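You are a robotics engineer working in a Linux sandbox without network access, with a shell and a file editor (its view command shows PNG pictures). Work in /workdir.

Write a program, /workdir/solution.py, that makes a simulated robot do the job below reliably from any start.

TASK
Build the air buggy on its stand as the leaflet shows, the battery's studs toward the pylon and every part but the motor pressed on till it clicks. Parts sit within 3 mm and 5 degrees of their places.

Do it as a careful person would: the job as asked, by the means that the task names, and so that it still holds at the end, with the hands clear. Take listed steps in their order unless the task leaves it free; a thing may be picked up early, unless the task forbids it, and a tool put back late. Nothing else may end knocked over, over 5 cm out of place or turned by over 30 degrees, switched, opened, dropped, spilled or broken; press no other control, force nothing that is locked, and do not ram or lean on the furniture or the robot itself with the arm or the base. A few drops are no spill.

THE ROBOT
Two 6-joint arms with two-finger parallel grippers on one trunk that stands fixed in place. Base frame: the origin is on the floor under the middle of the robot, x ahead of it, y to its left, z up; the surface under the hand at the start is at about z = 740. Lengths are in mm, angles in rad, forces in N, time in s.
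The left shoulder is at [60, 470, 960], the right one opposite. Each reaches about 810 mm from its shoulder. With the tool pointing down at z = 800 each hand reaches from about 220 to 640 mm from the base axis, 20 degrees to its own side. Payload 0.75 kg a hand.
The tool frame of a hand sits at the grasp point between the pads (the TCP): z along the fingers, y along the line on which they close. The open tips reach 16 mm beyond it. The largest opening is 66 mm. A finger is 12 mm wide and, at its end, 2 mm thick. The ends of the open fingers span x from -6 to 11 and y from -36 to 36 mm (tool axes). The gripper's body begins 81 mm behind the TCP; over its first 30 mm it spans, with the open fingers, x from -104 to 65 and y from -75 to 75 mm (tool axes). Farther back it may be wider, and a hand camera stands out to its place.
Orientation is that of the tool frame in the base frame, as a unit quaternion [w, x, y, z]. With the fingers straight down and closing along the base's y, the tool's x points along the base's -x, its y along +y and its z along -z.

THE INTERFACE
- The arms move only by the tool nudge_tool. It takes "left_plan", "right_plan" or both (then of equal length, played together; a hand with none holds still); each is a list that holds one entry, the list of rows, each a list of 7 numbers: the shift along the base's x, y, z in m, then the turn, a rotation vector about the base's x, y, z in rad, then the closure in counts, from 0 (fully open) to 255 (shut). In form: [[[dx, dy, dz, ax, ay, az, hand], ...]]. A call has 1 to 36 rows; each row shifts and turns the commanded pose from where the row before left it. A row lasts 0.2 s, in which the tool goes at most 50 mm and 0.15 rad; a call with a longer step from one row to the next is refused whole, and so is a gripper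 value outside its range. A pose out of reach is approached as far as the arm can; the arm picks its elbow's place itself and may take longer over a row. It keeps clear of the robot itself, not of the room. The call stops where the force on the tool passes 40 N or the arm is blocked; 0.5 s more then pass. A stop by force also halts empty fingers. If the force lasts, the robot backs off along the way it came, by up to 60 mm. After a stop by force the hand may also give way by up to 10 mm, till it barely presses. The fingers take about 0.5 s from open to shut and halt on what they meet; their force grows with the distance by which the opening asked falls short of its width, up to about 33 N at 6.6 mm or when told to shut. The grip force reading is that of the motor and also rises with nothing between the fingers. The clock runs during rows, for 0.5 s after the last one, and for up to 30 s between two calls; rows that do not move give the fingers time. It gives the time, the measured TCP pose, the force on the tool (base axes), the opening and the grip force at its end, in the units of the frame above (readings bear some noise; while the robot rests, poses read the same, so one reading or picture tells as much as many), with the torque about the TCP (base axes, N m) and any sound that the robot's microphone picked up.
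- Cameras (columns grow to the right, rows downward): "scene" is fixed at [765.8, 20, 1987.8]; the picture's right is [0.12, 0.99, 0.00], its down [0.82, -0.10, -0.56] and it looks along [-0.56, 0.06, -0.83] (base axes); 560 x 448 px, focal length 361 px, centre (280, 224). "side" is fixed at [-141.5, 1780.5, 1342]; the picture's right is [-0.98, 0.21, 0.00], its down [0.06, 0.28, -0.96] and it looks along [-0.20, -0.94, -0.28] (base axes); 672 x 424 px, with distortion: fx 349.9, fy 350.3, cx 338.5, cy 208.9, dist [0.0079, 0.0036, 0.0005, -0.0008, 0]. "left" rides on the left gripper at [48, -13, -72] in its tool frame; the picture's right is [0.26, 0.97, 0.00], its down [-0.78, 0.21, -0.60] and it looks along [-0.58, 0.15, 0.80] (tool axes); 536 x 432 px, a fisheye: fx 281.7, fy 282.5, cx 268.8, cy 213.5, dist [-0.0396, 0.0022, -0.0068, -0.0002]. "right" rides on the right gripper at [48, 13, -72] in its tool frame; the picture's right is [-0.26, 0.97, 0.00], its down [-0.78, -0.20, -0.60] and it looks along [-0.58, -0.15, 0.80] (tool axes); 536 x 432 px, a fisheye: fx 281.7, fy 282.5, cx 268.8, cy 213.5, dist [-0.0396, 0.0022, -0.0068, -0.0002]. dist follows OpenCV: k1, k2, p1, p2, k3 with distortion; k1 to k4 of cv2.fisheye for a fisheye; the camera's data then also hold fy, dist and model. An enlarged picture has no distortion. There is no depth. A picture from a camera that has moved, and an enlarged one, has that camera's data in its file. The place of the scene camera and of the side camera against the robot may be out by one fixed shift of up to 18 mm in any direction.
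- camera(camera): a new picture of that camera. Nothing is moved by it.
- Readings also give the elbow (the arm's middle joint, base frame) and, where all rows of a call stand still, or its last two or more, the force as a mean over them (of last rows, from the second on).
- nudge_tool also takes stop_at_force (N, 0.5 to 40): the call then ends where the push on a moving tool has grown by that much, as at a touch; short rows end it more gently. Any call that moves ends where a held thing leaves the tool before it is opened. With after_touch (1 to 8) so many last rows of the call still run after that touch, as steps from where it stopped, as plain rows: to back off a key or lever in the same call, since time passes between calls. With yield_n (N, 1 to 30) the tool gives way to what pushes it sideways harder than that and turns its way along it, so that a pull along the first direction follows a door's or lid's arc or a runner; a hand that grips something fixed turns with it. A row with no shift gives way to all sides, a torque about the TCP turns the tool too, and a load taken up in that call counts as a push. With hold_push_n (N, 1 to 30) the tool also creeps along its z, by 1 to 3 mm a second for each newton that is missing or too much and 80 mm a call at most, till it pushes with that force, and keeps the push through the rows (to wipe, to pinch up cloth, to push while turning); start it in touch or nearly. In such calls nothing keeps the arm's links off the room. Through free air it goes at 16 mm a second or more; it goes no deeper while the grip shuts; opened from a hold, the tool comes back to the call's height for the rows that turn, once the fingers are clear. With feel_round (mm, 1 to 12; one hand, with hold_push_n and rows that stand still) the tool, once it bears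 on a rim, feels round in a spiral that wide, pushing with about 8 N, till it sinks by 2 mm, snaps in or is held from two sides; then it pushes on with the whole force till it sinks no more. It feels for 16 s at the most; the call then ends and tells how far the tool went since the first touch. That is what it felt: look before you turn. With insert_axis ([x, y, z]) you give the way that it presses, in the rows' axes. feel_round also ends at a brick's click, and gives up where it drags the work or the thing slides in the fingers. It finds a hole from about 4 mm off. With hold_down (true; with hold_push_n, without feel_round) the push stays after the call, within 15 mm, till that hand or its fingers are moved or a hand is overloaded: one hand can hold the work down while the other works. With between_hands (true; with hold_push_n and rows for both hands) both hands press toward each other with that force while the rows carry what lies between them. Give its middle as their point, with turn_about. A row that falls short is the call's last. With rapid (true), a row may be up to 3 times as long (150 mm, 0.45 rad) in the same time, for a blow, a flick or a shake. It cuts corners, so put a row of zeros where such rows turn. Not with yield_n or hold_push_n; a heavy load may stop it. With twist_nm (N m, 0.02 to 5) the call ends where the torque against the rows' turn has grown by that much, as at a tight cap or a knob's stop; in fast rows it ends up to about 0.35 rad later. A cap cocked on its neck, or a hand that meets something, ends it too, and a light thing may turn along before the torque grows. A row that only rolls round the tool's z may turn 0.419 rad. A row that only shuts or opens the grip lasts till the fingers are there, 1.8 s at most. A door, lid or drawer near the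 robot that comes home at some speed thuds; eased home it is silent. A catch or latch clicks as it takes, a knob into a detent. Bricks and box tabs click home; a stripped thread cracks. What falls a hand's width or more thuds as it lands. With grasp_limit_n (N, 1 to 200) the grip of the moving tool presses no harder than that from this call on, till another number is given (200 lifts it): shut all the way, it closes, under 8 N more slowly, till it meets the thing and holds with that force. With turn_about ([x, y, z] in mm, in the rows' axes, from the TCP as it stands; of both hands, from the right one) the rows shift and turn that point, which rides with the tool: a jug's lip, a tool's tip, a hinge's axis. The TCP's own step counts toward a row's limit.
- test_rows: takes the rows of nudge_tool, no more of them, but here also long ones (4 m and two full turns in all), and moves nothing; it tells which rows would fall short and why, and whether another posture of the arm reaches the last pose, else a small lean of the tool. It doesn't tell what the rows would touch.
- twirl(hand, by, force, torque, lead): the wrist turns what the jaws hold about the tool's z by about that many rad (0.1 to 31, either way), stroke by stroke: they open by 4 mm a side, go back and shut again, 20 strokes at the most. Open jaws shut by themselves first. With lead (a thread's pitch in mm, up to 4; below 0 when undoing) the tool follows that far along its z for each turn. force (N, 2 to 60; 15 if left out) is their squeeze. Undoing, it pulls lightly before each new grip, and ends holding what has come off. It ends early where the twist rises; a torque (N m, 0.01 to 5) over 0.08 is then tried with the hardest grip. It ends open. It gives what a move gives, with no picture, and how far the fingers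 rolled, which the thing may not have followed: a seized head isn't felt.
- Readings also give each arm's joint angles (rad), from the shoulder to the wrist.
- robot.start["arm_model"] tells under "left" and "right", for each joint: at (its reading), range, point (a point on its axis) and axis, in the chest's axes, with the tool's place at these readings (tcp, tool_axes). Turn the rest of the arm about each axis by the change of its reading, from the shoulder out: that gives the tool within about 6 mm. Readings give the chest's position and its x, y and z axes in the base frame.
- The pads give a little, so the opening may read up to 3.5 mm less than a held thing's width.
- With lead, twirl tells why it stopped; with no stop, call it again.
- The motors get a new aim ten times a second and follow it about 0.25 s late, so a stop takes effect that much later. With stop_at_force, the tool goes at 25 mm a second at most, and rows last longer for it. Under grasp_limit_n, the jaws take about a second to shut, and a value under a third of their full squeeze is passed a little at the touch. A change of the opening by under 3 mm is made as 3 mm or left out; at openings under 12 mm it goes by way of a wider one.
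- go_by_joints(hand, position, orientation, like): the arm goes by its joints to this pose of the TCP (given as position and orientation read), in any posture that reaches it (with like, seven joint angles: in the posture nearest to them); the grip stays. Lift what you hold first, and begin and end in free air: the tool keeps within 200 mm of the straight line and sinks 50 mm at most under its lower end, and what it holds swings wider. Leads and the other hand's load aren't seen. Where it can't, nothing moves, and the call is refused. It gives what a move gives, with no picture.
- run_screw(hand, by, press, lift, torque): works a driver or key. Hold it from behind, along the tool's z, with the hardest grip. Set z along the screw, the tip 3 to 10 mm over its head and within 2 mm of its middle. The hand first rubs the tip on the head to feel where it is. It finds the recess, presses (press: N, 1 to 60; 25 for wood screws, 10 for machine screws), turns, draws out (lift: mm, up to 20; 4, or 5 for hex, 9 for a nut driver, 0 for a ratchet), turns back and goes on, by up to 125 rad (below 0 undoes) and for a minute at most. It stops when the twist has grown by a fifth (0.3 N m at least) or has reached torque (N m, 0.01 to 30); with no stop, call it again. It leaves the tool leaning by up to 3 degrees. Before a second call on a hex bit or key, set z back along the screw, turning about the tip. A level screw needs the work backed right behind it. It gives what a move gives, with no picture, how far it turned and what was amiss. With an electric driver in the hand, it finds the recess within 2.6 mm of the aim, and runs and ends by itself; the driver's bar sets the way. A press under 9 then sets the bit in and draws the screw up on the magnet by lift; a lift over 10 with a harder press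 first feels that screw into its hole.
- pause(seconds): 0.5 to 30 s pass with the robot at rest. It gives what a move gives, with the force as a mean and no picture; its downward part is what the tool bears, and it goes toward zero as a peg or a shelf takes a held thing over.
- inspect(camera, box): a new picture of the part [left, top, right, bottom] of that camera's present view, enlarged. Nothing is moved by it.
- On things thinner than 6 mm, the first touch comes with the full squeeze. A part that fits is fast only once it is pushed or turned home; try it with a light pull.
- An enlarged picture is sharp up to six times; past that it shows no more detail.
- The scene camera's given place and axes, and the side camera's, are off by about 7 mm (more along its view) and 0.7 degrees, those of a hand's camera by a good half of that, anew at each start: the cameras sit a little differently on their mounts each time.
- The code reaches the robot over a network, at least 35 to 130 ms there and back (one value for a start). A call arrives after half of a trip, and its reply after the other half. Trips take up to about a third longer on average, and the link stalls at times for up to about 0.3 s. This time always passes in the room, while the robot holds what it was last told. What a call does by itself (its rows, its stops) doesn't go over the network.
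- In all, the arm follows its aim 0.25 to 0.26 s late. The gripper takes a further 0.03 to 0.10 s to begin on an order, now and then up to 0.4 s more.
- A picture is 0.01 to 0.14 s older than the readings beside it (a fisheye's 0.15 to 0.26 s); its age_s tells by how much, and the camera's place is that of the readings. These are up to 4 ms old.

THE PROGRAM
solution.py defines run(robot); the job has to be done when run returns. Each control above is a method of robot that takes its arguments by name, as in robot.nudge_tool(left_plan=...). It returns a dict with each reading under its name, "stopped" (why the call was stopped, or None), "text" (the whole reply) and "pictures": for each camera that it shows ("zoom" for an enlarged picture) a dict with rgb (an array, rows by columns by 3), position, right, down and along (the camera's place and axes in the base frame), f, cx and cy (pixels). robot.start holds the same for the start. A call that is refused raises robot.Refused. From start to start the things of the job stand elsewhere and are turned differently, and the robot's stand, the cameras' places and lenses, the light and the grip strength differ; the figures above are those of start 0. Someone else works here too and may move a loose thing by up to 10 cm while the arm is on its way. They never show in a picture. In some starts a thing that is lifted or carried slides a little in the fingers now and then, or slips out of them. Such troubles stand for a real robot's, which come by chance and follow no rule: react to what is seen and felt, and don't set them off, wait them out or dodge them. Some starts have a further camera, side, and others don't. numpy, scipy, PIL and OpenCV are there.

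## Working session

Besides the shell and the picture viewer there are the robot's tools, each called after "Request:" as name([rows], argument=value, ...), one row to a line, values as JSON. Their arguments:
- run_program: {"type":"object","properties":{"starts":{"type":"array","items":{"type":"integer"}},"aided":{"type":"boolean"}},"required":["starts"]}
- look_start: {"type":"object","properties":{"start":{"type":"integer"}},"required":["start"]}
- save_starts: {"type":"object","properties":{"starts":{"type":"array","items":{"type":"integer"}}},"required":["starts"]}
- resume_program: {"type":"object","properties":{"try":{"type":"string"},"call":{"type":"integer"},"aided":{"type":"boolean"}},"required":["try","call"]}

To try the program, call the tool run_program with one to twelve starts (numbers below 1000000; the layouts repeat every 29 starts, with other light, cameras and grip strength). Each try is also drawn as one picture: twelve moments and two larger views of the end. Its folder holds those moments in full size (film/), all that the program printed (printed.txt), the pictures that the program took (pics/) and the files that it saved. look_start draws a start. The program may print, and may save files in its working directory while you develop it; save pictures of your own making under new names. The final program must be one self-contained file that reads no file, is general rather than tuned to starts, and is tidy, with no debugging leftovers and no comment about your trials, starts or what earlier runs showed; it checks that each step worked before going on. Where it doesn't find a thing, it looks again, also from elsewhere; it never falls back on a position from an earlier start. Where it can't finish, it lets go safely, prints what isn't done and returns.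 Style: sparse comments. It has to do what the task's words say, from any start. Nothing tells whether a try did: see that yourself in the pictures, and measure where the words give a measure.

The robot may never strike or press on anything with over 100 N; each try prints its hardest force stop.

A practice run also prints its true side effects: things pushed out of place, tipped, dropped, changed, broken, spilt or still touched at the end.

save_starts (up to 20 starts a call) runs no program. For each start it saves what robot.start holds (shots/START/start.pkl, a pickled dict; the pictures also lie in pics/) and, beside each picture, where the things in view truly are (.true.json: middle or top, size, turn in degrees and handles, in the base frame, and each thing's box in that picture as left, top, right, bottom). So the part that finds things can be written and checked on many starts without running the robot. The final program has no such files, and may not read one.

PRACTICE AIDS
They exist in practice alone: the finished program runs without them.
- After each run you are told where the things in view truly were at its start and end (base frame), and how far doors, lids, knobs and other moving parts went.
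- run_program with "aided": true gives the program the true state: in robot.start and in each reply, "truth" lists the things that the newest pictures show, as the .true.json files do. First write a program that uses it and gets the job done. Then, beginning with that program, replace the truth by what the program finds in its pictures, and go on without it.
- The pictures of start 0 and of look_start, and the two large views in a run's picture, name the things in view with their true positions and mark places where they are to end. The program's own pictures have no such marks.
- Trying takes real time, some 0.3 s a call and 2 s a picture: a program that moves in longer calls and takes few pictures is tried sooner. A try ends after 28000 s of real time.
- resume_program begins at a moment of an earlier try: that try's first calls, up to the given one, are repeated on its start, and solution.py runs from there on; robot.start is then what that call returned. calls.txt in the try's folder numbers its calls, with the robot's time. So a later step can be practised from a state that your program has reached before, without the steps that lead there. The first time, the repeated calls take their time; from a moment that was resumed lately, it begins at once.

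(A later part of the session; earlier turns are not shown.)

```bash
cd /workdir; cat > solution.py <<'E'
import numpy as np
def run(robot):
    print([m for m in dir(robot) if not m.startswith('_')])
    for box in ([100,220,340,410],[110,220,230,320],[210,230,340,330],[90,300,220,400],[200,310,330,410],[165,130,275,215],[40,55,140,165],[290,90,420,200],[285,195,355,255]):
        r=robot.inspect(camera='left',box=box)
        print(r['text']); print({k:(v if k!='rgb' else v.shape) for k,v in r['pictures']['zoom'].items()})
    print(r.keys())
    r=robot.inspect(camera='side',box=[0,170,180,290])
    print(robot.start.get('truth'))
E
```

```text
(no output)
```

Request:
run_program(starts=[0], aided=true)

```text
start 0: the program ran to its end; ended at 1 s after 10 calls; force stops 0; side effects: none; picture: runs/004_start0/film.png
truly, at the start (base frame, mm): buggy motor middle [450.0, -130.0, 780.0], turned 0.0 degrees; buggy wheel middle [335.0, 277.0, 786.0], turned -90.0 degrees; buggy wheel middle [335.0, 201.0, 786.0], turned -90.0 degrees; buggy wheel middle [397.0, 277.0, 786.0], turned -90.0 degrees; buggy wheel middle [397.0, 201.0, 786.0], turned -90.0 degrees; motor pylon middle [520.0, -140.0, 791.0], turned -90.0 degrees; motor clamp middle [450.0, -215.0, 773.0], turned -90.0 degrees; buggy propeller middle [520.0, -220.0, 785.0], turned -90.0 degrees; purple block battery middle [375.0, -145.0, 774.0], turned -90.0 degrees; buggy cab middle [500.0, 240.0, 788.0], turned -90.0 degrees; roof beacon middle [385.0, -225.0, 783.0], turned -90.0 degrees; buggy switch middle [315.0, -140.0, 780.0], turned -90.0 degrees; buggy bumper middle [320.0, -215.0, 772.0], turned 0.0 degrees; front right axle middle [398.0, -33.0, 787.0], turned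 to 0.0 degrees (shut 0.0, open 360.0); buggy chassis middle [430.0, 18.0, 795.0], turned -90.0 degrees; rear right axle middle [398.0, 83.0, 787.0], turned to 0.0 degrees (shut 0.0, open 360.0)
truly, at the end (base frame, mm): buggy motor middle [450.0, -130.0, 780.0], turned 0.0 degrees; buggy wheel middle [335.0, 277.0, 786.0], turned -90.0 degrees; buggy wheel middle [335.0, 201.0, 786.0], turned -90.0 degrees; buggy wheel middle [397.0, 277.0, 786.0], turned -90.0 degrees; buggy wheel middle [397.0, 201.0, 786.0], turned -90.0 degrees; motor pylon middle [520.0, -140.0, 791.0], turned -90.0 degrees; motor clamp middle [450.0, -215.0, 773.0], turned -90.0 degrees; buggy propeller middle [520.0, -220.0, 785.0], turned -90.0 degrees; purple block battery middle [375.0, -145.0, 774.0], turned -90.0 degrees; buggy cab middle [500.0, 240.0, 788.0], turned -90.0 degrees; roof beacon middle [385.0, -225.0, 783.0], turned -90.0 degrees; buggy switch middle [315.0, -140.0, 780.0], turned -90.0 degrees; buggy bumper middle [320.0, -215.0, 772.0], turned 0.0 degrees; front right axle middle [398.0, -33.0, 787.0], turned to 0.0 degrees (shut 0.0, open 360.0); buggy chassis middle [430.0, 18.0, 795.0], turned -90.0 degrees; rear right axle middle [398.0, 83.0, 787.0], turned to 0.0 degrees (shut 0.0, open 360.0)
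truly, parts that move: front right axle turns from 0 (shut) to 360 (open) degrees: 0 at the start, 0 to 0 on the way, 0 at the end; rear right axle turns from 0 (shut) to 360 (open) degrees: 0 at the start, 0 to 0 on the way, 0 at the end
: 182.3, 'age_s': 0.177, 'rgb': (536, 536, 3)}
dict_keys(['stopped', 'text', '7.10 times; it has an f, cx and cy of its own', 'truth', 'pictures'])
[{'name': 'buggy motor', 'centre': [450.0, -130.0, 780.0], 'size': [20.0, 15.0, 34.0], 'yaw': 0.0, 'tilt': 90, 'foot_top_z': [773.0, 788.0]}, {'name': 'buggy wheel', 'centre': [335.0, 277.0, 786.0], 'size': [42.0, 42.0, 13.0], 'yaw': -90.0, 'tilt': 90, 'foot_top_z': [763.0, 809.0]}, {'name': 'buggy wheel', 'centre': [335.0, 201.0, 786.0], 'size': [42.0, 42.0, 13.0], 'yaw': -90.0, 'tilt': 90, 'foot_top_z': [763.0, 809.0]}, {'name': 'buggy wheel', 'centre': [397.0, 277.0, 786.0], 'size': [42.0, 42.0, 13.0], 'yaw': -90.0, 'tilt': 90, 'foot_top_z': [763.0, 809.0]}, {'name': 'buggy wheel', 'centre': [397.0, 201.0, 786.0], 'size': [42.0, 42.0, 13.0], 'yaw': -90.0, 'tilt': 90, 'foot_top_z': [763.0, 809.0]}, {'name': 'motor pylon', 'centre': [520.0, -140.0, 791.0], 'size': [31.0, 26.0, 53.0], 'yaw': -90.0, 'tilt': 0, 'foot_top_z': [765.0, 818.0]}, {'name': 'motor clamp', 'centre': [450.0, -215.0, 773.0], 'size': [16.0, 31.0, 17.0], 'yaw': -90.0, 'tilt': 0, 'foot_top_z': [765.0, 782.0]}, {'name': 'buggy propeller', 'centre': [520.0, -220.0, 785.0], 'size': [48.0, 53.0, 16.0], 'yaw': -90.0, 'tilt': 0, 'foot_top_z': [777.0, 793.0]}, {'name': 'purple block battery', 'centre': [375.0, -145.0, 774.0], 'size': [48.0, 26.0, 17.0], 'yaw': -90.0, 'tilt': 0, 'foot_top_z': [765.0, 782.0]}, {'name': 'buggy cab', 'centre': [500.0, 240.0, 788.0], 'size': [59.0, 37.0, 47.0], 'yaw': -90.0, 'tilt': 0, 'foot_top_z':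 [765.0, 812.0]}, {'name': 'roof beacon', 'centre': [385.0, -225.0, 783.0], 'size': [14.0, 14.0, 32.0], 'yaw': -90.0, 'tilt': 0, 'foot_top_z': [766.0, 799.0]}, {'name': 'buggy switch', 'centre': [315.0, -140.0, 780.0], 'size': [16.0, 26.0, 27.0], 'yaw': -90.0, 'tilt': 0, 'foot_top_z': [766.0, 793.0]}, {'name': 'buggy bumper', 'centre': [320.0, -215.0, 772.0], 'size': [14.0, 60.0, 14.0], 'yaw': 0.0, 'tilt': 0, 'foot_top_z': [765.0, 779.0]}, {'name': 'front right axle', 'centre': [398.0, -33.0, 787.0], 'moves': 'turns', 'axis': [-1.0, 0.0, 0.0], 'pivot': [402.0, -33.0, 787.0], 'now': 0.0, 'shut_open': [0.0, 360.0]}, {'name': 'buggy chassis', 'centre': [430.0, 18.0, 795.0], 'size': [183.0, 56.0, 28.0], 'yaw': -90.0, 'tilt': 0, 'foot_top_z': [781.0, 809.0]}, {'name': 'rear right axle', 'centre': [398.0, 83.0, 787.0], 'moves': 'turns', 'axis': [-1.0, 0.0, 0.0], 'pivot': [402.0, 83.0, 787.0], 'now': 0.0, 'shut_open': [0.0, 360.0]}]
```

```bash
cd /workdir; ls -R runs/004_start0; head -c 3500 runs/004_start0/printed.txt; cat runs/004_start0/calls.txt
```

```text
runs/004_start0:
calls.txt
film
film.png
pics
printed.txt
solution.py

runs/004_start0/film:
00_0s.png
01_0s.png
02_0s.png
03_0s.png
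04_0s.png
05_0s.png
06_1s.png
07_1s.png
08_1s.png
09_1s.png
10_1s.png
11_1s.png

runs/004_start0/pics:
000_left.json
000_left.png
000_right.json
000_right.png
000_scene.json
000_scene.png
000_side.json
000_side.png
001_zoom.json
001_zoom.png
002_zoom.json
002_zoom.png
003_zoom.json
003_zoom.png
004_zoom.json
004_zoom.png
005_zoom.json
005_zoom.png
006_zoom.json
006_zoom.png
007_zoom.json
007_zoom.png
008_zoom.json
008_zoom.png
009_zoom.json
009_zoom.png
010_zoom.json
010_zoom.png
['Refused', 'start']
1.53 times; it has an f, cx and cy of its own
{'position': array([ 222.6,   87.6, 1148.6]), 'right': array([-0.2555,  0.9667,  0.0163]), 'down': array([0.78  , 0.1961, 0.5942]), 'along': array([ 0.5711,  0.1646, -0.8042]), 'f': 429.6, 'cx': 397.0, 'cy': 32.4, 'age_s': 0.195, 'rgb': (536, 536, 3)}
3.46 times; it has an f, cx and cy of its own
{'position': array([ 222.6,   87.6, 1148.6]), 'right': array([-0.2555,  0.9667,  0.0163]), 'down': array([0.78  , 0.1961, 0.5942]), 'along': array([ 0.5711,  0.1646, -0.8042]), 'f': 976.0, 'cx': 671.1, 'cy': 32.1, 'age_s': 0.178, 'rgb': (536, 536, 3)}
3.77 times; it has an f, cx and cy of its own
{'position': array([ 222.6,   87.6, 1148.6]), 'right': array([-0.2555,  0.9667,  0.0163]), 'down': array([0.78  , 0.1961, 0.5942]), 'along': array([ 0.5711,  0.1646, -0.8042]), 'f': 1061.9, 'cx': 240.9, 'cy': -3.5, 'age_s': 0.195, 'rgb': (536, 536, 3)}
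2.39 times; it has an f, cx and cy of its own
{'position': array([ 222.6,   87.6, 1148.6]), 'right': array([-0.2554,  0.9667,  0.0163]), 'down': array([0.7802, 0.1961, 0.594 ]), 'along': array([ 0.571 ,  0.1645, -0.8043]), 'f': 674.6, 'cx': 658.3, 'cy': -183.0, 'age_s': 0.198, 'rgb': (536, 536, 3)}
3.24 times; it has an f, cx and cy of its own
{'position': array([ 222.5,   87.6, 1148.6]), 'right': array([-0.2554,  0.9667,  0.0162]), 'down': array([0.7804, 0.1962, 0.5937]), 'along': array([ 0.5707,  0.1643, -0.8046]), 'f': 913.4, 'cx': 284.3, 'cy': -300.6, 'age_s': 0.181, 'rgb': (536, 536, 3)}
4.47 times; it has an f, cx and cy of its own
{'position': array([ 222.5,   87.6, 1148.6]), 'right': array([-0.2553,  0.9667,  0.0161]), 'down': array([0.7806, 0.1963, 0.5934]), 'along': array([ 0.5705,  0.1641, -0.8048]), 'f': 1259.7, 'cx': 507.2, 'cy': 467.7, 'age_s': 0.174, 'rgb': (536, 536, 3)}
2.13 times; it has an f, cx and cy of its own
{'position': array([ 222.5,   87.6, 1148.6]), 'right': array([-0.2553,  0.9667,  0.0161]), 'down': array([0.7807, 0.1963, 0.5933]), 'along': array([ 0.5703,  0.164 , -0.8049]), 'f': 601.1, 'cx': 838.1, 'cy': 614.2, 'age_s': 0.167, 'rgb': (536, 536, 3)}
3.24 times; it has an f, cx and cy of its own
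{'position': array([ 222.5,   87.6, 1148.6]), 'right': array([-0.2553,  0.9667,  0.016 ]), 'down': array([0.7807, 0.1963, 0.5932]), 'along': array([ 0.5703,  0.164 , -0.8049]), 'f': 914.1, 'cx': -69.1, 'cy': 536.0, 'age_s': 0.184, 'rgb': (536, 536, 3)}
7.10 times; it has an f, cx and cy of its own
{'position': array([ 222.5,   87.6, 1148.6]), 'right': array([-0.2553,  0.9667,  0.016 ]), 'down': array([0.7807, 0.1963, 0.5932]), 'along': array([ 0.5703,  0.164 , -0.8049]), 'f': 1999.5, 'cx': -109.3, 'cy': 182.3, 'age_s': 0.177, 'rgb': (536, 536, 3)}
dict_keys(['stopped', 'text', '7.10 times; it has an f, cx and cy of its own', 'truth', 'pictures'])
[{'name': 'buggy motor', 'centre': [450.0, -130.0, 780.0], 'size': [20.0, 15.0, 34.0], 'yaw': 0.0, 'tilt': 90, 'foot_top_z': [773.0, 788.0]}, {'name': 'buggy wheel', 'centre': [335.0, 277.0, 786.0], 'size': [42.0, 42.0, 13.0], 'yaw': -90.0, 'tilt': 90, 'foot_top_z': [763.0, 809.0]}, {'name': 'buggy wheel', 'centre': [335.0, 201.0, 786.0], 'size': [42.0, 42.0, 13.0], 'yaw': -90.0, 'tilt': 90, 'foot_top_z': [763.0, 809.0]}, {'name': 'buggy wheel', 'centre': [397.0, 277.0, 786.0], 'size': [42.0, 42.0, 13.0], 'yaw': -90.0, 'tilt': 90, 'foot_top_z': [763.0, 809.0]}, {'name': 'buggy wheel', 'centre': [397.0, 201.0, 786.0], 'size': [42.0, 42.0, 13.0], 'yaw': -90.0, 'tilt': 90, 'foot1 0.1 s inspect
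2 0.1 s inspect
3 0.2 s inspect
4 0.2 s inspect
5 0.3 s inspect
6 0.3 s inspect
7 0.4 s inspect
8 0.5 s inspect
9 0.5 s inspect
10 0.6 s inspect
```

```bash
cd /workdir; cat > mont.py <<'E'
import sys
from PIL import Image
def mont(out,files,cols=2,rot=0,scale=1.0):
    ims=[Image.open(f).convert('RGB').rotate(rot,expand=True) for f in files]
    ims=[i.resize((int(i.width*scale),int(i.height*scale)),Image.LANCZOS) for i in ims]
    w=max(i.width for i in ims);h=max(i.height for i in ims)
    rows=(len(ims)+cols-1)//cols
    M=Image.new('RGB',(w*cols,h*rows))
    for k,i in enumerate(ims): M.paste(i,((k%cols)*w,(k//cols)*h))
    M.save(out)
if __name__=='__main__':
    mont(sys.argv[1],sys.argv[5:],int(sys.argv[2]),int(sys.argv[3]),float(sys.argv[4]))
E
P=runs/004_start0/pics; python3 mont.py pics/a.png 2 180 1 $P/005_zoom.png $P/004_zoom.png $P/003_zoom.png $P/002_zoom.png;  python3 mont.py pics/b.png 2 0 1 $P/006_zoom.png $P/007_zoom.png $P/008_zoom.png $P/009_zoom.png
```

```text
(no output)
```

View /workdir/pics/a.png

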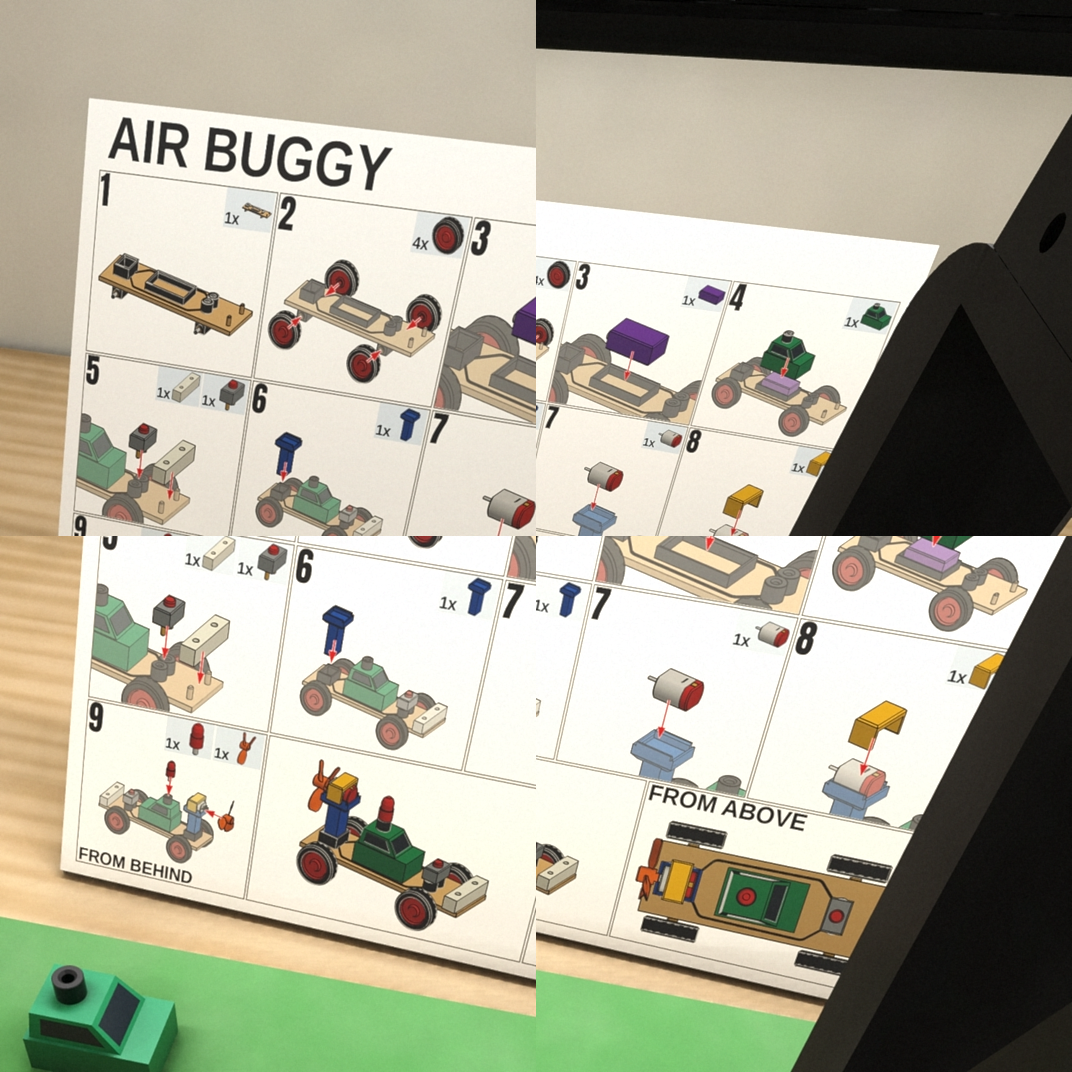

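View /workdir/pics/b.png

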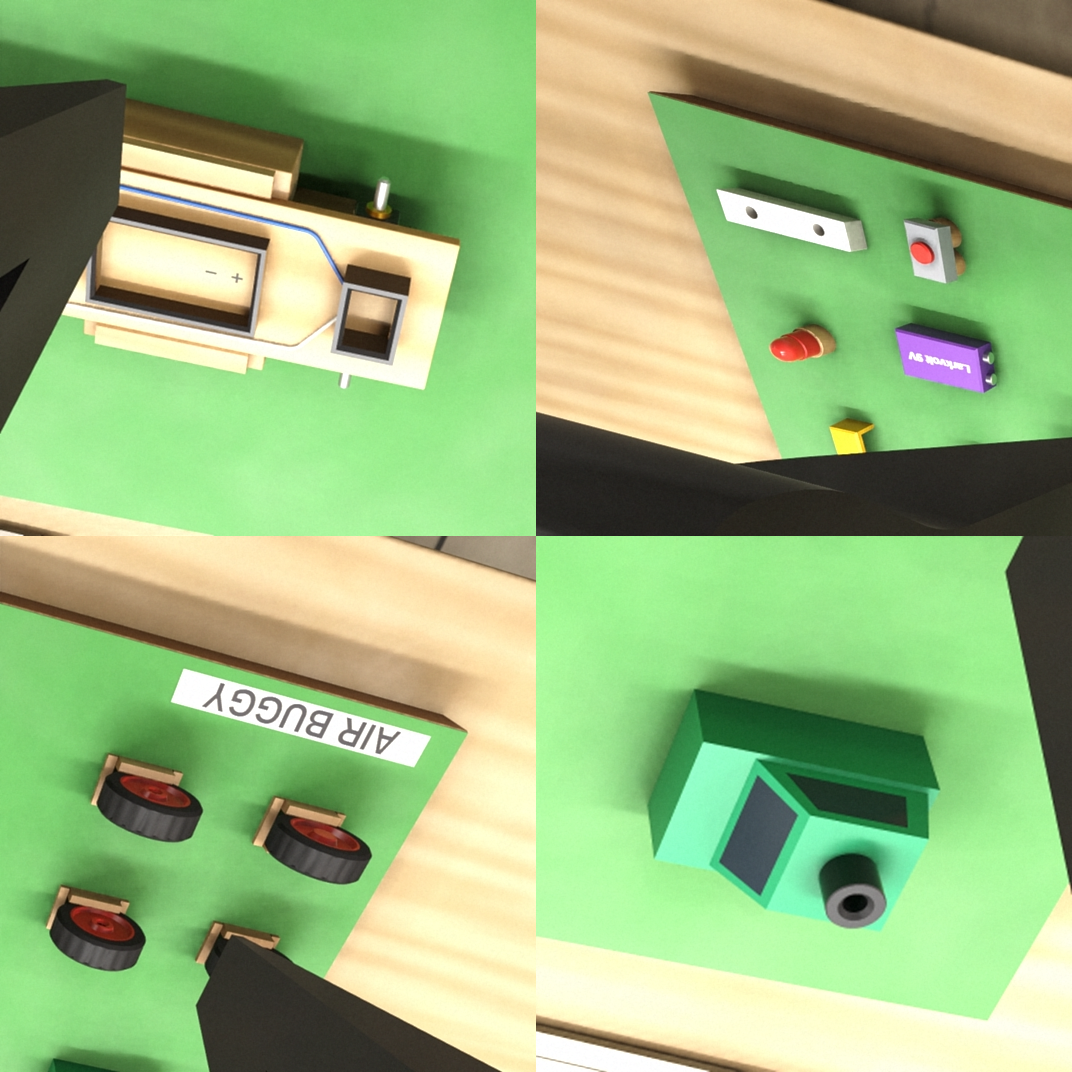

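```bash
cd /workdir; cat > solution.py <<'E'
import numpy as np, time
def run(robot):
    def go(name,**k):
        t=time.time()
        r=getattr(robot,name)(**k)
        print('>>>',name,str(k)[:200],round(time.time()-t,1),list(r.get('pictures',{})))
        print(r['text'])
        return r
    r=go('nudge_tool',right_plan=[[[0.02,0,-0.03,0,0,0,0]]*3])
    print(r.keys())
    go('nudge_tool',right_plan=[[[0,0,0,0,0,0,0]]*3])
    go('pause',seconds=1)
    for i in range(4):
        r=robot.nudge_tool(right_plan=[[[0.001,0,0,0,0,0,0]]]); print(r['time_s'],r['right_position'],r['right_orientation'],r['right_force'])
    for i in range(4):
        r=robot.nudge_tool(right_plan=[[[-0.001,0,0,0,0,0,0]]]); print(r['time_s'],r['right_position'],r['right_orientation'],r['right_force'])
    go('go_by_joints',hand='right',position=[400,-100,900],orientation=[0,0,1,0])
    go('go_by_joints',hand='right',position=[401,-100,900],orientation=[0,0,1,0])
    go('go_by_joints',hand='right',position=[405,-100,900],orientation=[0,0,1,0])
    go('test_rows',right_plan=[[[0.4,0,0,0,0,0,0]]])
    go('nudge_tool',right_plan=[[[0,0,0,0,0,0,255]]])
    go('camera',camera='right')
E
```

```text
(no output)
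```

Request:
run_program(starts=[0])

```text
start 0: the program ran to its end; ended at 14 s after 17 calls; force stops 0; side effects: none; picture: runs/005_start0/film.png
truly, at the start (base frame, mm): buggy motor middle [450.0, -130.0, 780.0], turned 0.0 degrees; buggy wheel middle [335.0, 277.0, 786.0], turned -90.0 degrees; buggy wheel middle [335.0, 201.0, 786.0], turned -90.0 degrees; buggy wheel middle [397.0, 277.0, 786.0], turned -90.0 degrees; buggy wheel middle [397.0, 201.0, 786.0], turned -90.0 degrees; motor pylon middle [520.0, -140.0, 791.0], turned -90.0 degrees; motor clamp middle [450.0, -215.0, 773.0], turned -90.0 degrees; buggy propeller middle [520.0, -220.0, 785.0], turned -90.0 degrees; purple block battery middle [375.0, -145.0, 774.0], turned -90.0 degrees; buggy cab middle [500.0, 240.0, 788.0], turned -90.0 degrees; roof beacon middle [385.0, -225.0, 783.0], turned -90.0 degrees; buggy switch middle [315.0, -140.0, 780.0], turned -90.0 degrees; buggy bumper middle [320.0, -215.0, 772.0], turned 0.0 degrees; front right axle middle [398.0, -33.0, 787.0], turned to 0.0 degrees (shut 0.0, open 360.0); buggy chassis middle [430.0, 18.0, 795.0], turned -90.0 degrees; rear right axle middle [398.0, 83.0, 787.0], turned to 0.0 degrees (shut 0.0, open 360.0)
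truly, at the end (base frame, mm): buggy motor middle [450.0, -130.0, 780.0], turned 0.0 degrees; buggy wheel middle [335.0, 277.0, 786.0], turned -90.0 degrees; buggy wheel middle [335.0, 201.0, 786.0], turned -90.0 degrees; buggy wheel middle [397.0, 277.0, 786.0], turned -90.0 degrees; buggy wheel middle [397.0, 201.0, 786.0], turned -90.0 degrees; motor pylon middle [520.0, -140.0, 791.0], turned -90.0 degrees; motor clamp middle [450.0, -215.0, 773.0], turned -90.0 degrees; buggy propeller middle [520.0, -220.0, 785.0], turned -90.0 degrees; purple block battery middle [375.0, -145.0, 774.0], turned -90.0 degrees; buggy cab middle [500.0, 240.0, 788.0], turned -90.0 degrees; roof beacon middle [385.0, -225.0, 783.0], turned -90.0 degrees; buggy switch middle [315.0, -140.0, 780.0], turned -90.0 degrees; buggy bumper middle [320.0, -215.0, 772.0], turned 0.0 degrees; front right axle middle [398.0, -33.0, 787.0], turned to 0.0 degrees (shut 0.0, open 360.0); buggy chassis middle [430.0, 18.0, 795.0], turned -90.0 degrees; air buggy board middle [425.0, 25.0, 768.0], turned -90.0 degrees
truly, parts that move: front right axle turns from 0 (shut) to 360 (open) degrees: 0 at the start, 0 to 0 on the way, 0 at the end; rear right axle turns from 0 (shut) to 360 (open) degrees: 0 at the start, 0 to 0 on the way, 0 at the end
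e: 0.0
left_joint angles: [1.051, 0.246, 0.0, 1.196, 0.002, 1.716, 1.047]
left_elbow: [125.1, 357.0, 1236.9]
right_position: [397.7, -103.0, 893.2]
right_orientation: [-0.006, -0.003, 1.0, -0.005]
right_force: [-4.7, -4.4, 0.0]
right_torque: [-0.03, 0.01, -0.02]
right_grip_width: 65.9
right_grasp_force: 0.1
right_joint angles: [0.826, 0.581, 0.0, 1.278, 0.003, 1.3, 0.819]
right_elbow: [204.9, -312.1, 1178.1]
chest position: [-0.0, 0.2, 960.0]
chest axes: [[1.0, 0.0, 0.0], [0.0, 1.0, 0.0], [0.0, 0.0, 1.0]]
>>> go_by_joints {'hand': 'right', 'position': [405, -100, 900], 'orientation': [0, 0, 1, 0]} 0.2 []
time_s: 12.4
left_position: [270.7, 101.0, 1075.6]
left_orientation: [-0.004, 0.002, 1.0, 0.006]
left_force: [0.1, -0.6, -0.5]
left_torque: [0.03, -0.02, 0.01]
left_grip_width: 65.9
left_grasp_force: 0.1
left_joint angles: [1.051, 0.246, 0.0, 1.196, 0.002, 1.716, 1.047]
left_elbow: [125.1, 357.0, 1236.9]
right_position: [401.8, -101.5, 893.3]
right_orientation: [-0.006, -0.001, 1.0, -0.005]
right_force: [-3.8, -3.6, -1.0]
right_torque: [0.08, -0.09, 0.0]
right_grip_width: 65.9
right_grasp_force: 0.1
right_joint angles: [0.822, 0.595, 0.0, 1.255, 0.003, 1.309, 0.819]
right_elbow: [208.0, -311.0, 1175.0]
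chest position: [-0.0, 0.2, 960.0]
chest axes: [[1.0, 0.0, 0.0], [0.0, 1.0, 0.0], [0.0, 0.0, 1.0]]
>>> test_rows {'right_plan': [[[0.4, 0, 0, 0, 0, 0, 0]]]} 0.1 []
right hand would fall short: row 1 (row 1: the arm is stretched; short by 285.0 mm and 0.0 rad; no clear posture reaches the last pose from here)
>>> nudge_tool {'right_plan': [[[0, 0, 0, 0, 0, 0, 255]]]} 0.2 []
time_s: 13.6
left_position: [270.7, 101.0, 1075.6]
left_orientation: [-0.004, 0.002, 1.0, 0.006]
left_force: [-0.5, -0.4, -1.2]
left_mean force: [-0.29, -0.29, 0.42]
left_torque: [0.0, -0.03, 0.03]
left_grip_width: 65.9
left_grasp_force: 0.1
left_joint angles: [1.051, 0.246, 0.0, 1.196, 0.002, 1.716, 1.047]
left_elbow: [125.1, 357.0, 1236.9]
right_position: [402.1, -101.9, 893.1]
right_orientation: [-0.007, -0.001, 1.0, -0.006]
right_force: [-2.0, -2.0, 1.4]
right_mean force: [-2.62, -2.95, 0.27]
right_torque: [-0.06, 0.12, -0.05]
right_grip_width: 0.0
right_grasp_force: 25.5
right_joint angles: [0.822, 0.597, 0.0, 1.251, 0.002, 1.312, 0.819]
right_elbow: [208.0, -311.0, 1175.0]
right joints allow a turn about the tool's z of: [2.094, -3.84]
chest position: [-0.0, 0.2, 960.0]
chest axes: [[1.0, 0.0, 0.0], [0.0, 1.0, 0.0], [0.0, 0.0, 1.0]]
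>>> camera {'camera': 'right'} 0.6 ['right']
taken
```

```bash
cd /workdir; cat $(ls -d runs/* | tail -1)/printed.txt | grep -v -e '^left' -e chest
```

```text
>>> nudge_tool {'right_plan': [[[0.02, 0, -0.03, 0, 0, 0, 0], [0.02, 0, -0.03, 0, 0, 0, 0], [0.02, 0, -0.03, 0, 0, 0, 0]]]} 0.3 []
time_s: 1.2
right_position: [379.9, -143.5, 951.4]
right_orientation: [-0.003, -0.001, 1.0, -0.002]
right_force: [-0.1, 0.4, 1.9]
right_torque: [-0.12, 0.06, 0.01]
right_grip_width: 65.9
right_grasp_force: 0.1
right_joint angles: [0.794, 0.377, 0.0, 1.415, 0.002, 1.356, 0.792]
right_elbow: [175.9, -352.1, 1216.9]
right joints allow a turn about the tool's z of: [2.269, -3.84]
>>> nudge_tool {'right_plan': [[[0, 0, 0, 0, 0, 0, 0], [0, 0, 0, 0, 0, 0, 0], [0, 0, 0, 0, 0, 0, 0]]]} 0.2 []
time_s: 2.3
right_position: [380.0, -143.5, 950.9]
right_orientation: [-0.003, -0.001, 1.0, -0.002]
right_force: [0.0, -0.3, 1.9]
right_mean force: [0.12, 0.19, 1.69]
right_torque: [-0.14, 0.09, 0.01]
right_grip_width: 65.9
right_grasp_force: 0.0
right_joint angles: [0.794, 0.377, 0.0, 1.415, 0.002, 1.354, 0.792]
right_elbow: [175.9, -352.1, 1216.9]
right joints allow a turn about the tool's z of: [2.269, -3.84]
>>> pause {'seconds': 1} 0.3 []
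time_s: 3.9
right_position: [379.9, -143.6, 950.6]
right_orientation: [-0.003, -0.001, 1.0, -0.002]
right_force: [0.3, 1.1, 2.8]
right_mean force: [-0.15, -0.09, 1.6]
right_torque: [-0.12, 0.03, 0.0]
right_grip_width: 65.9
right_grasp_force: 0.0
right_joint angles: [0.794, 0.379, 0.0, 1.417, 0.003, 1.354, 0.792]
right_elbow: [175.9, -352.1, 1216.9]
4.6 [380.4, -144.3, 948.9] [-0.005, -0.002, 1.0, -0.003] [-1.4, -1.1, 0.0]
5.4 [380.6, -144.2, 947.9] [-0.005, -0.002, 1.0, -0.003] [-3.1, -3.4, -0.8]
6.1 [381.6, -144.7, 947.2] [-0.005, -0.002, 1.0, -0.004] [-4.2, -3.8, -1.6]
6.9 [382.5, -145.1, 946.9] [-0.005, -0.002, 1.0, -0.004] [-3.8, -4.2, -0.5]
7.6 [383.6, -144.3, 947.5] [-0.005, -0.002, 1.0, -0.003] [-1.2, -2.0, -0.3]
8.4 [383.6, -144.3, 947.4] [-0.005, -0.002, 1.0, -0.003] [-0.8, -0.9, 0.2]
9.2 [383.0, -144.5, 946.9] [-0.005, -0.002, 1.0, -0.004] [1.0, 0.9, 1.4]
9.9 [382.4, -144.4, 946.5] [-0.006, -0.002, 1.0, -0.005] [2.5, 1.8, 1.3]
>>> go_by_joints {'hand': 'right', 'position': [400, -100, 900], 'orientation': [0, 0, 1, 0]} 0.2 []
time_s: 10.9
right_position: [396.3, -104.2, 893.1]
right_orientation: [-0.008, -0.003, 1.0, -0.007]
right_force: [-3.9, -4.0, 0.1]
right_torque: [-0.13, 0.08, 0.04]
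right_grip_width: 65.9
right_grasp_force: 0.0
right_joint angles: [0.826, 0.578, 0.0, 1.285, 0.003, 1.3, 0.819]
right_elbow: [205.1, -313.1, 1179.0]
>>> go_by_joints {'hand': 'right', 'position': [401, -100, 900], 'orientation': [0, 0, 1, 0]} 0.2 []
time_s: 11.6
right_position: [397.7, -103.0, 893.2]
right_orientation: [-0.006, -0.003, 1.0, -0.005]
right_force: [-4.7, -4.4, 0.0]
right_torque: [-0.03, 0.01, -0.02]
right_grip_width: 65.9
right_grasp_force: 0.1
right_joint angles: [0.826, 0.581, 0.0, 1.278, 0.003, 1.3, 0.819]
right_elbow: [204.9, -312.1, 1178.1]
>>> go_by_joints {'hand': 'right', 'position': [405, -100, 900], 'orientation': [0, 0, 1, 0]} 0.2 []
time_s: 12.4
right_position: [401.8, -101.5, 893.3]
right_orientation: [-0.006, -0.001, 1.0, -0.005]
right_force: [-3.8, -3.6, -1.0]
right_torque: [0.08, -0.09, 0.0]
right_grip_width: 65.9
right_grasp_force: 0.1
right_joint angles: [0.822, 0.595, 0.0, 1.255, 0.003, 1.309, 0.819]
right_elbow: [208.0, -311.0, 1175.0]
>>> test_rows {'right_plan': [[[0.4, 0, 0, 0, 0, 0, 0]]]} 0.1 []
right hand would fall short: row 1 (row 1: the arm is stretched; short by 285.0 mm and 0.0 rad; no clear posture reaches the last pose from here)
>>> nudge_tool {'right_plan': [[[0, 0, 0, 0, 0, 0, 255]]]} 0.2 []
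time_s: 13.6
right_position: [402.1, -101.9, 893.1]
right_orientation: [-0.007, -0.001, 1.0, -0.006]
right_force: [-2.0, -2.0, 1.4]
right_mean force: [-2.62, -2.95, 0.27]
right_torque: [-0.06, 0.12, -0.05]
right_grip_width: 0.0
right_grasp_force: 25.5
right_joint angles: [0.822, 0.597, 0.0, 1.251, 0.002, 1.312, 0.819]
right_elbow: [208.0, -311.0, 1175.0]
right joints allow a turn about the tool's z of: [2.094, -3.84]
>>> camera {'camera': 'right'} 0.6 ['right']
taken
```

```bash
mkdir -p /workdir/dev; cd /workdir; cat > dev/base0.py <<'E'
import numpy as np, time, pickle, cv2
from scipy.spatial.transform import Rotation as Rot
def qR(q): return Rot.from_quat([q[1],q[2],q[3],q[0]]).as_matrix()
def Rq(R):
    q=Rot.from_matrix(R).as_quat(); return [float(q[3]),float(q[0]),float(q[1]),float(q[2])]
def rv(v): return Rot.from_rotvec(v).as_matrix()
DOWN=np.diag([-1.,1,-1])
def tool(yaw=0,pitch=0,roll=0):
    return Rot.from_euler('xyz',[roll,-pitch,yaw],degrees=True).as_matrix()@DOWN
class Bot:
    def __init__(s,robot):
        s.r=robot; s.last=robot.start; s.grip={'left':0,'right':0}; s.log=[]
        s.mount={}
        for h in ('left','right'):
            p=robot.start['pictures'].get(h)
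            if p is None: p=robot.camera(camera=h)['pictures'][h]
            P,R=s.pose(h)
            s.mount[h]=(R.T@(p['position']-P),R.T@np.array([p['right'],p['down'],p['along']]).T,p)
    def pose(s,h): return np.array(s.last[h+'_position']),qR(s.last[h+'_orientation'])
    def call(s,n,**k):
        r=getattr(s.r,n)(**k)
        if 'left_position' in r: s.last=r
        if r.get('stopped'): print('STOPPED',n,r['stopped'])
        return r
    def line(s,h,p,R,step=30,**k):
        p0,R0=s.pose(h); d=np.array(p,float)-p0; w=Rot.from_matrix(R@R0.T).as_rotvec()
        n=int(max(1,np.ceil(np.linalg.norm(d)/step),np.ceil(np.linalg.norm(w)/0.14)))
        rows=[list(map(float,d/n/1000))+list(map(float,w/n))+[s.grip[h]]]*n
        while rows:
            r=s.call('nudge_tool',**{h+'_plan':[rows[:36]]},**k); rows=rows[36:]
        return r
    def fish(s,h,X):
        p=s.mount[h][2]; X=np.atleast_2d(X)
        r=np.hypot(X[:,0],X[:,1])+1e-9; th=np.arctan2(r,X[:,2]); k=p['dist']
        td=th*(1+k[0]*th**2+k[1]*th**4+k[2]*th**6+k[3]*th**8)
        return np.c_[p['f']*td*X[:,0]/r+p['cx'],p['fy']*td*X[:,1]/r+p['cy']]
    def zoom(s,h,target,half,tag=''):
        P,R=s.pose(h); c,Rc,p=s.mount[h]
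        X=(R@Rc).T@(np.array(target)-P-R@c); u=s.fish(h,X)[0]; w=half/np.linalg.norm(X)*p['f']
        box=[int(max(0,u[0]-w)),int(max(0,u[1]-w)),int(min(536,u[0]+w)),int(min(432,u[1]+w))]
        z=s.call('inspect',camera=h,box=box)['pictures']['zoom']
        s.log.append(dict(tag=tag,hand=h,box=box,pic=z,read={k:v for k,v in s.last.items() if k not in('pictures','text','truth')}))
        print(len(s.log)-1,tag,box,z['f'],z['cx'],z['cy'])
        return z
    def view(s,h,target,dist,R):
        c,Rc,_=s.mount[h]
        d=-c/np.linalg.norm(c)
        p=np.array(target)-R@(c+d*dist)
        s.line(h,p,R); s.call('pause',seconds=1.0)
    def save(s): pickle.dump(s.log,open('log.pkl','wb'))
E
cat > dev/survey1.py <<'E'
def run(robot):
    b=Bot(robot)
    print(b.mount['left'][:2],b.mount['right'][:2])
    def up(h):
        p,R=b.pose(h); b.line(h,[p[0],p[1],max(p[2],900)],R)
    b.line('left',[300,300,1000],DOWN)
    h='right'
    for yaw,pitch in ((0,-30),(0,15),(75,10),(-75,10)):
        R=tool(yaw,pitch)
        for name,t in (('chassis',[430,-25,795]),('chassis',[430,65,795])):
            up(h); b.view(h,t,175,R); b.zoom(h,t,60,f'{name} {yaw} {pitch}')
    for yaw,pitch in ((0,-25),(10,15),(80,15)):
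        R=tool(yaw,pitch)
        for name,t in (('switch',[315,-140,780]),('bumper',[320,-215,772]),('beacon',[385,-225,783]),('battery',[375,-145,774]),('motor',[450,-130,780]),('clamp',[450,-215,773]),('prop',[520,-220,785]),('pylon',[520,-140,791])):
            up(h); b.view(h,t,165,R); b.zoom(h,t,42,f'{name} {yaw} {pitch}')
    up(h); b.line(h,[320,-250,1000],DOWN)
    h='left'
    for yaw,pitch in ((0,-25),(-10,15),(-90,15),(-170,15)):
        R=tool(yaw,pitch)
        for name,t in (('wheel',[397,201,786]),('cab',[500,240,788])):
            if name=='cab' and yaw<-100: continue
            up(h); b.view(h,t,165,R); b.zoom(h,t,45,f'{name} {yaw} {pitch}')
    up(h)
    b.save()
E
cat dev/base0.py dev/survey1.py > solution.py
```

```text
(no output)
```

Request:
run_program(starts=[0])

```text
start 0: the program ran to its end; ended at 167 s after 160 calls; force stops 0; side effects: none; picture: runs/006_start0/film.png
truly, at the start (base frame, mm): buggy motor middle [450.0, -130.0, 780.0], turned 0.0 degrees; buggy wheel middle [335.0, 277.0, 786.0], turned -90.0 degrees; buggy wheel middle [335.0, 201.0, 786.0], turned -90.0 degrees; buggy wheel middle [397.0, 277.0, 786.0], turned -90.0 degrees; buggy wheel middle [397.0, 201.0, 786.0], turned -90.0 degrees; motor pylon middle [520.0, -140.0, 791.0], turned -90.0 degrees; motor clamp middle [450.0, -215.0, 773.0], turned -90.0 degrees; buggy propeller middle [520.0, -220.0, 785.0], turned -90.0 degrees; purple block battery middle [375.0, -145.0, 774.0], turned -90.0 degrees; buggy cab middle [500.0, 240.0, 788.0], turned -90.0 degrees; roof beacon middle [385.0, -225.0, 783.0], turned -90.0 degrees; buggy switch middle [315.0, -140.0, 780.0], turned -90.0 degrees; buggy bumper middle [320.0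, -215.0, 772.0], turned 0.0 degrees; front right axle middle [398.0, -33.0, 787.0], turned to 0.0 degrees (shut 0.0, open 360.0); buggy chassis middle [430.0, 18.0, 795.0], turned -90.0 degrees; rear right axle middle [398.0, 83.0, 787.0], turned to 0.0 degrees (shut 0.0, open 360.0)
truly, at the end (base frame, mm): buggy motor middle [450.0, -130.0, 780.0], turned 0.0 degrees; buggy wheel middle [335.0, 277.0, 786.0], turned -90.0 degrees; buggy wheel middle [335.0, 201.0, 786.0], turned -90.0 degrees; buggy wheel middle [397.0, 277.0, 786.0], turned -90.0 degrees; buggy wheel middle [397.0, 201.0, 786.0], turned -90.0 degrees; motor pylon middle [520.0, -140.0, 791.0], turned -90.0 degrees; motor clamp middle [450.0, -215.0, 773.0], turned -90.0 degrees; buggy propeller middle [520.0, -220.0, 785.0], turned -90.0 degrees; purple block battery middle [375.0, -145.0, 774.0], turned -90.0 degrees; buggy cab middle [500.0, 240.0, 788.0], turned -90.0 degrees; roof beacon middle [385.0, -225.0, 783.0], turned -90.0 degrees; buggy switch middle [315.0, -140.0, 780.0], turned -90.0 degrees; buggy bumper middle [320.0, -215.0, 772.0], turned 0.0 degrees; rear right axle middle [398.0, 83.0, 787.0], turned to 0.0 degrees (shut 0.0, open 360.0); buggy chassis middle [430.0, 18.0, 795.0], turned -90.0 degrees; air buggy board middle [425.0, 25.0, 768.0], turned -90.0 degrees
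truly, parts that move: front right axle turns from 0 (shut) to 360 (open) degrees: 0 at the start, 0 to 0 on the way, 0 at the end; rear right axle turns from 0 (shut) to 360 (open) degrees: 0 at the start, 0 to 0 on the way, 0 at the end; front left axle turns from 0 (shut) to 360 (open) degrees: -0 at the start, -0 to -0 on the way, -0 at the end
 -0.77562199, -0.57528112],
       [ 0.96579286,  0.20754293,  0.15564234],
       [-0.0012278 , -0.59604137,  0.80300255]])) (array([ 48.47450718,  12.66630922, -72.44795901]), array([[-2.53932924e-01, -7.76164071e-01, -5.77226953e-01],
       [ 9.67254149e-01, -2.03757143e-01, -1.51649003e-01],
       [ 1.03064635e-04, -5.96803035e-01,  8.02410110e-01]]))
0 chassis 0 -30 [249, 124, 403, 278] 866.3 63.4 314.2
1 chassis 0 -30 [359, 109, 499, 249] 601.8 -201.9 382.5
2 chassis 0 15 [177, 125, 379, 327] 662.9 240.6 231.2
3 chassis 0 15 [175, 89, 357, 272] 734.5 276.9 370.5
4 chassis 75 10 [168, 113, 361, 306] 709.1 281.0 279.9
5 chassis 75 10 [177, 93, 361, 277] 729.6 267.3 355.6
6 chassis -75 10 [103, 43, 296, 235] 569.4 471.5 484.7
7 chassis -75 10 [243, 0, 434, 183] 476.5 68.1 587.6
8 switch 0 -25 [199, 133, 338, 271] 1028.5 269.1 313.7
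9 bumper 0 -25 [198, 131, 335, 269] 1042.0 277.1 322.7
10 beacon 0 -25 [197, 132, 334, 268] 1043.0 281.4 322.7
11 battery 0 -25 [201, 129, 336, 264] 1055.9 269.1 337.4
12 motor 0 -25 [199, 129, 332, 262] 1073.3 281.8 342.7
13 clamp 0 -25 [197, 137, 345, 285] 965.0 259.4 277.1
14 prop 0 -25 [199, 130, 332, 264] 1073.3 281.8 336.3
15 pylon 0 -25 [310, 112, 429, 231] 986.4 -146.0 448.2
16 switch 10 15 [202, 136, 346, 279] 991.7 247.5 291.0
17 bumper 10 15 [190, 120, 329, 258] 1014.4 305.5 365.5
18 beacon 10 15 [197, 126, 336, 265] 1021.8 277.2 339.6
19 battery 10 15 [200, 122, 339, 261] 1018.1 264.8 355.3
20 motor 10 15 [197, 124, 335, 262] 1027.5 279.2 350.2
21 clamp 10 15 [196, 123, 336, 263] 1010.7 279.0 348.9
22 prop 10 15 [196, 122, 335, 261] 1018.1 281.1 355.3
23 pylon 10 15 [195, 119, 332, 256] 1030.4 289.5 372.6
24 switch 80 15 [198, 114, 334, 250] 1033.2 279.3 394.8
25 bumper 80 15 [200, 110, 339, 250] 1005.2 264.9 399.9
26 beacon 80 15 [196, 123, 337, 264] 1003.4 277.0 346.6
27 battery 80 15 [205, 125, 343, 262] 1028.5 246.7 348.0
28 motor 80 15 [197, 122, 336, 261] 1018.1 277.2 355.3
29 clamp 80 15 [202, 115, 341, 254] 1011.6 256.8 382.6
30 prop 80 15 [198, 119, 335, 256] 1031.4 277.3 372.4
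31 pylon 80 15 [202, 120, 338, 255] 1039.1 262.8 372.7
32 wheel 0 -25 [186, 130, 342, 286] 908.1 285.4 287.8
33 cab 0 -25 [197, 123, 342, 268] 975.2 265.0 336.8
34 wheel -10 15 [194, 115, 343, 264] 939.6 268.9 357.2
35 cab -10 15 [196, 122, 344, 271] 953.4 263.2 332.0
36 wheel -90 15 [192, 103, 339, 250] 940.5 280.5 406.3
37 cab -90 15 [191, 116, 341, 266] 933.4 278.4 351.4
38 wheel -170 15 [193, 116, 337, 260] 975.2 282.9 366.0
```

```bash
cd /workdir; ls runs/006_start0; cat > show.py <<'E'
import sys,pickle,numpy as np
from PIL import Image,ImageDraw
# show.py log.pkl out cols rot scale idx...
L=pickle.load(open(sys.argv[1],'rb')); cols=int(sys.argv[3]); rot=int(sys.argv[4]); sc=float(sys.argv[5])
idx=[int(a) for a in sys.argv[6:]]
ims=[]
for i in idx:
    im=Image.fromarray(L[i]['pic']['rgb']).rotate(rot); im=im.resize((int(im.width*sc),int(im.height*sc)),Image.LANCZOS)
    ImageDraw.Draw(im).text((3,3),f"{i} {L[i]['tag']}",fill=(255,0,255)); ims.append(im)
w=max(i.width for i in ims);h=max(i.height for i in ims)
M=Image.new('RGB',(w*cols,h*((len(ims)+cols-1)//cols)))
for k,i in enumerate(ims): M.paste(i,((k%cols)*w,(k//cols)*h))
M.save(sys.argv[2])
E
python3 show.py runs/006_start0/log.pkl pics/a.png 3 180 1 0 2 3 4 5 6
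```

```text
calls.txt
film
film.png
log.pkl
pics
printed.txt
solution.py
```

View /workdir/pics/a.png

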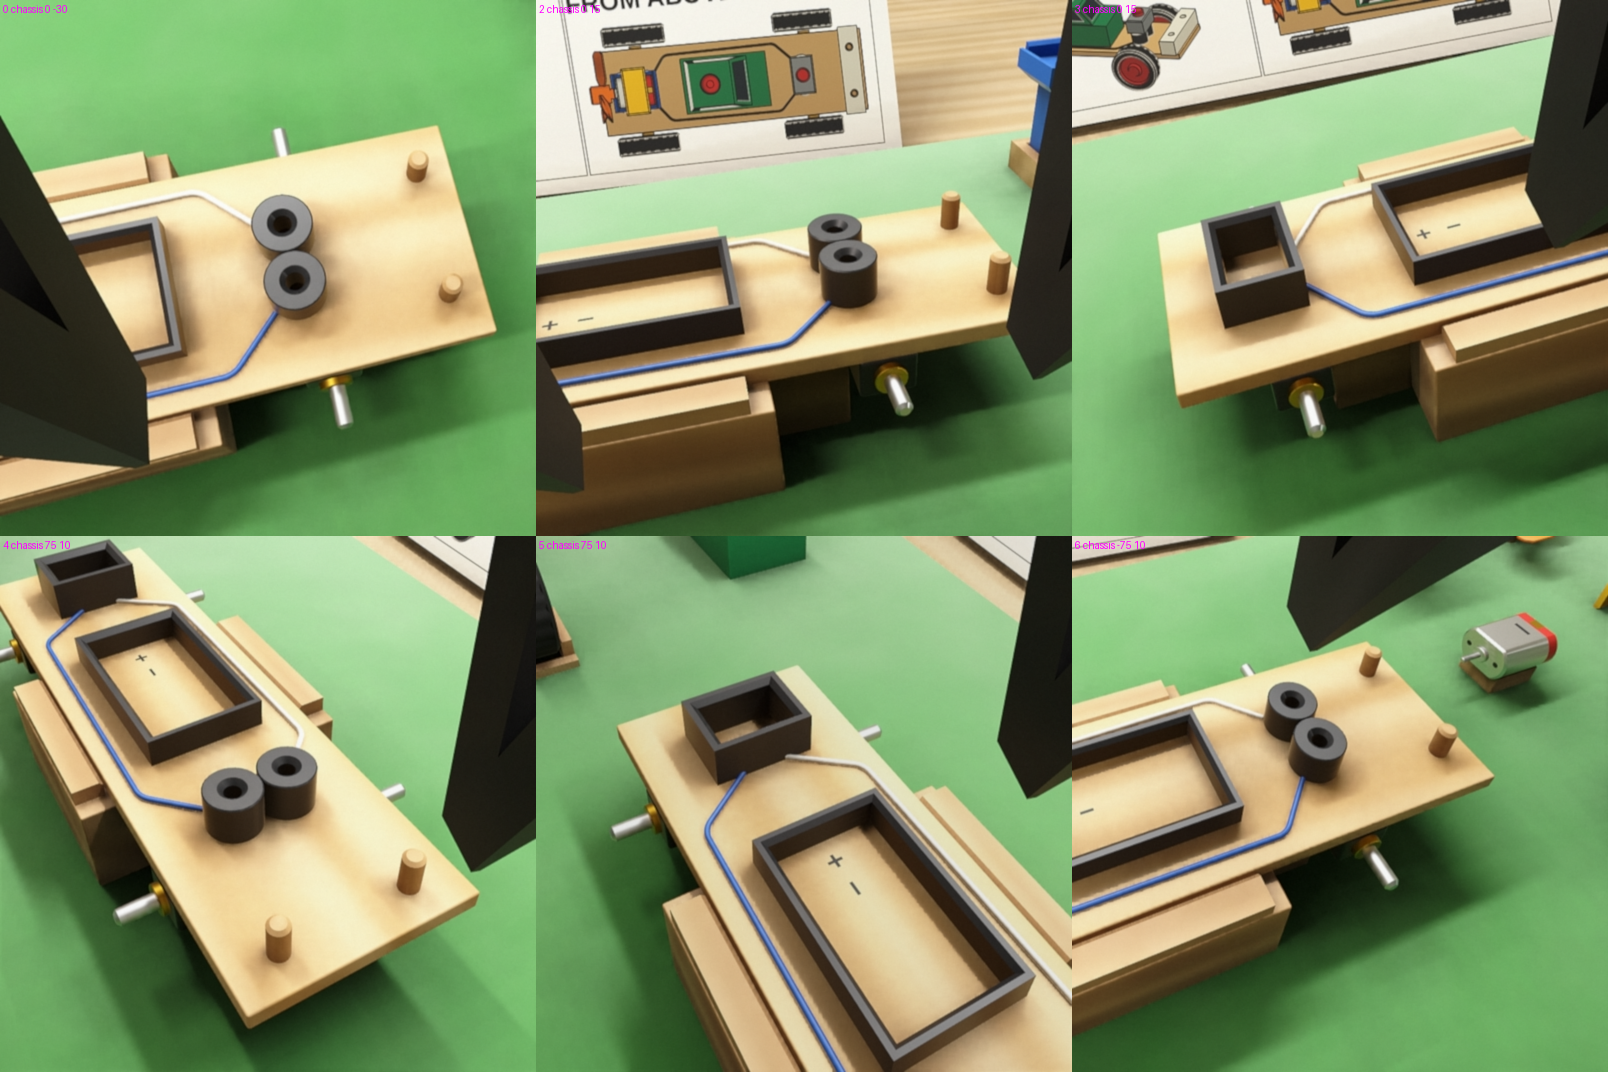

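```bash
cd /workdir; python3 show.py runs/006_start0/log.pkl pics/a.png 4 180 0.8 8 9 10 11 16 17 18 19 24 25 26 27; python3 show.py runs/006_start0/log.pkl pics/b.png 4 180 0.8 12 13 14 15 20 21 22 23 28 29 30 31;  python3 show.py runs/006_start0/log.pkl pics/c.png 4 180 0.8 32 34 36 38 33 35 37
```

```text
(no output)
```

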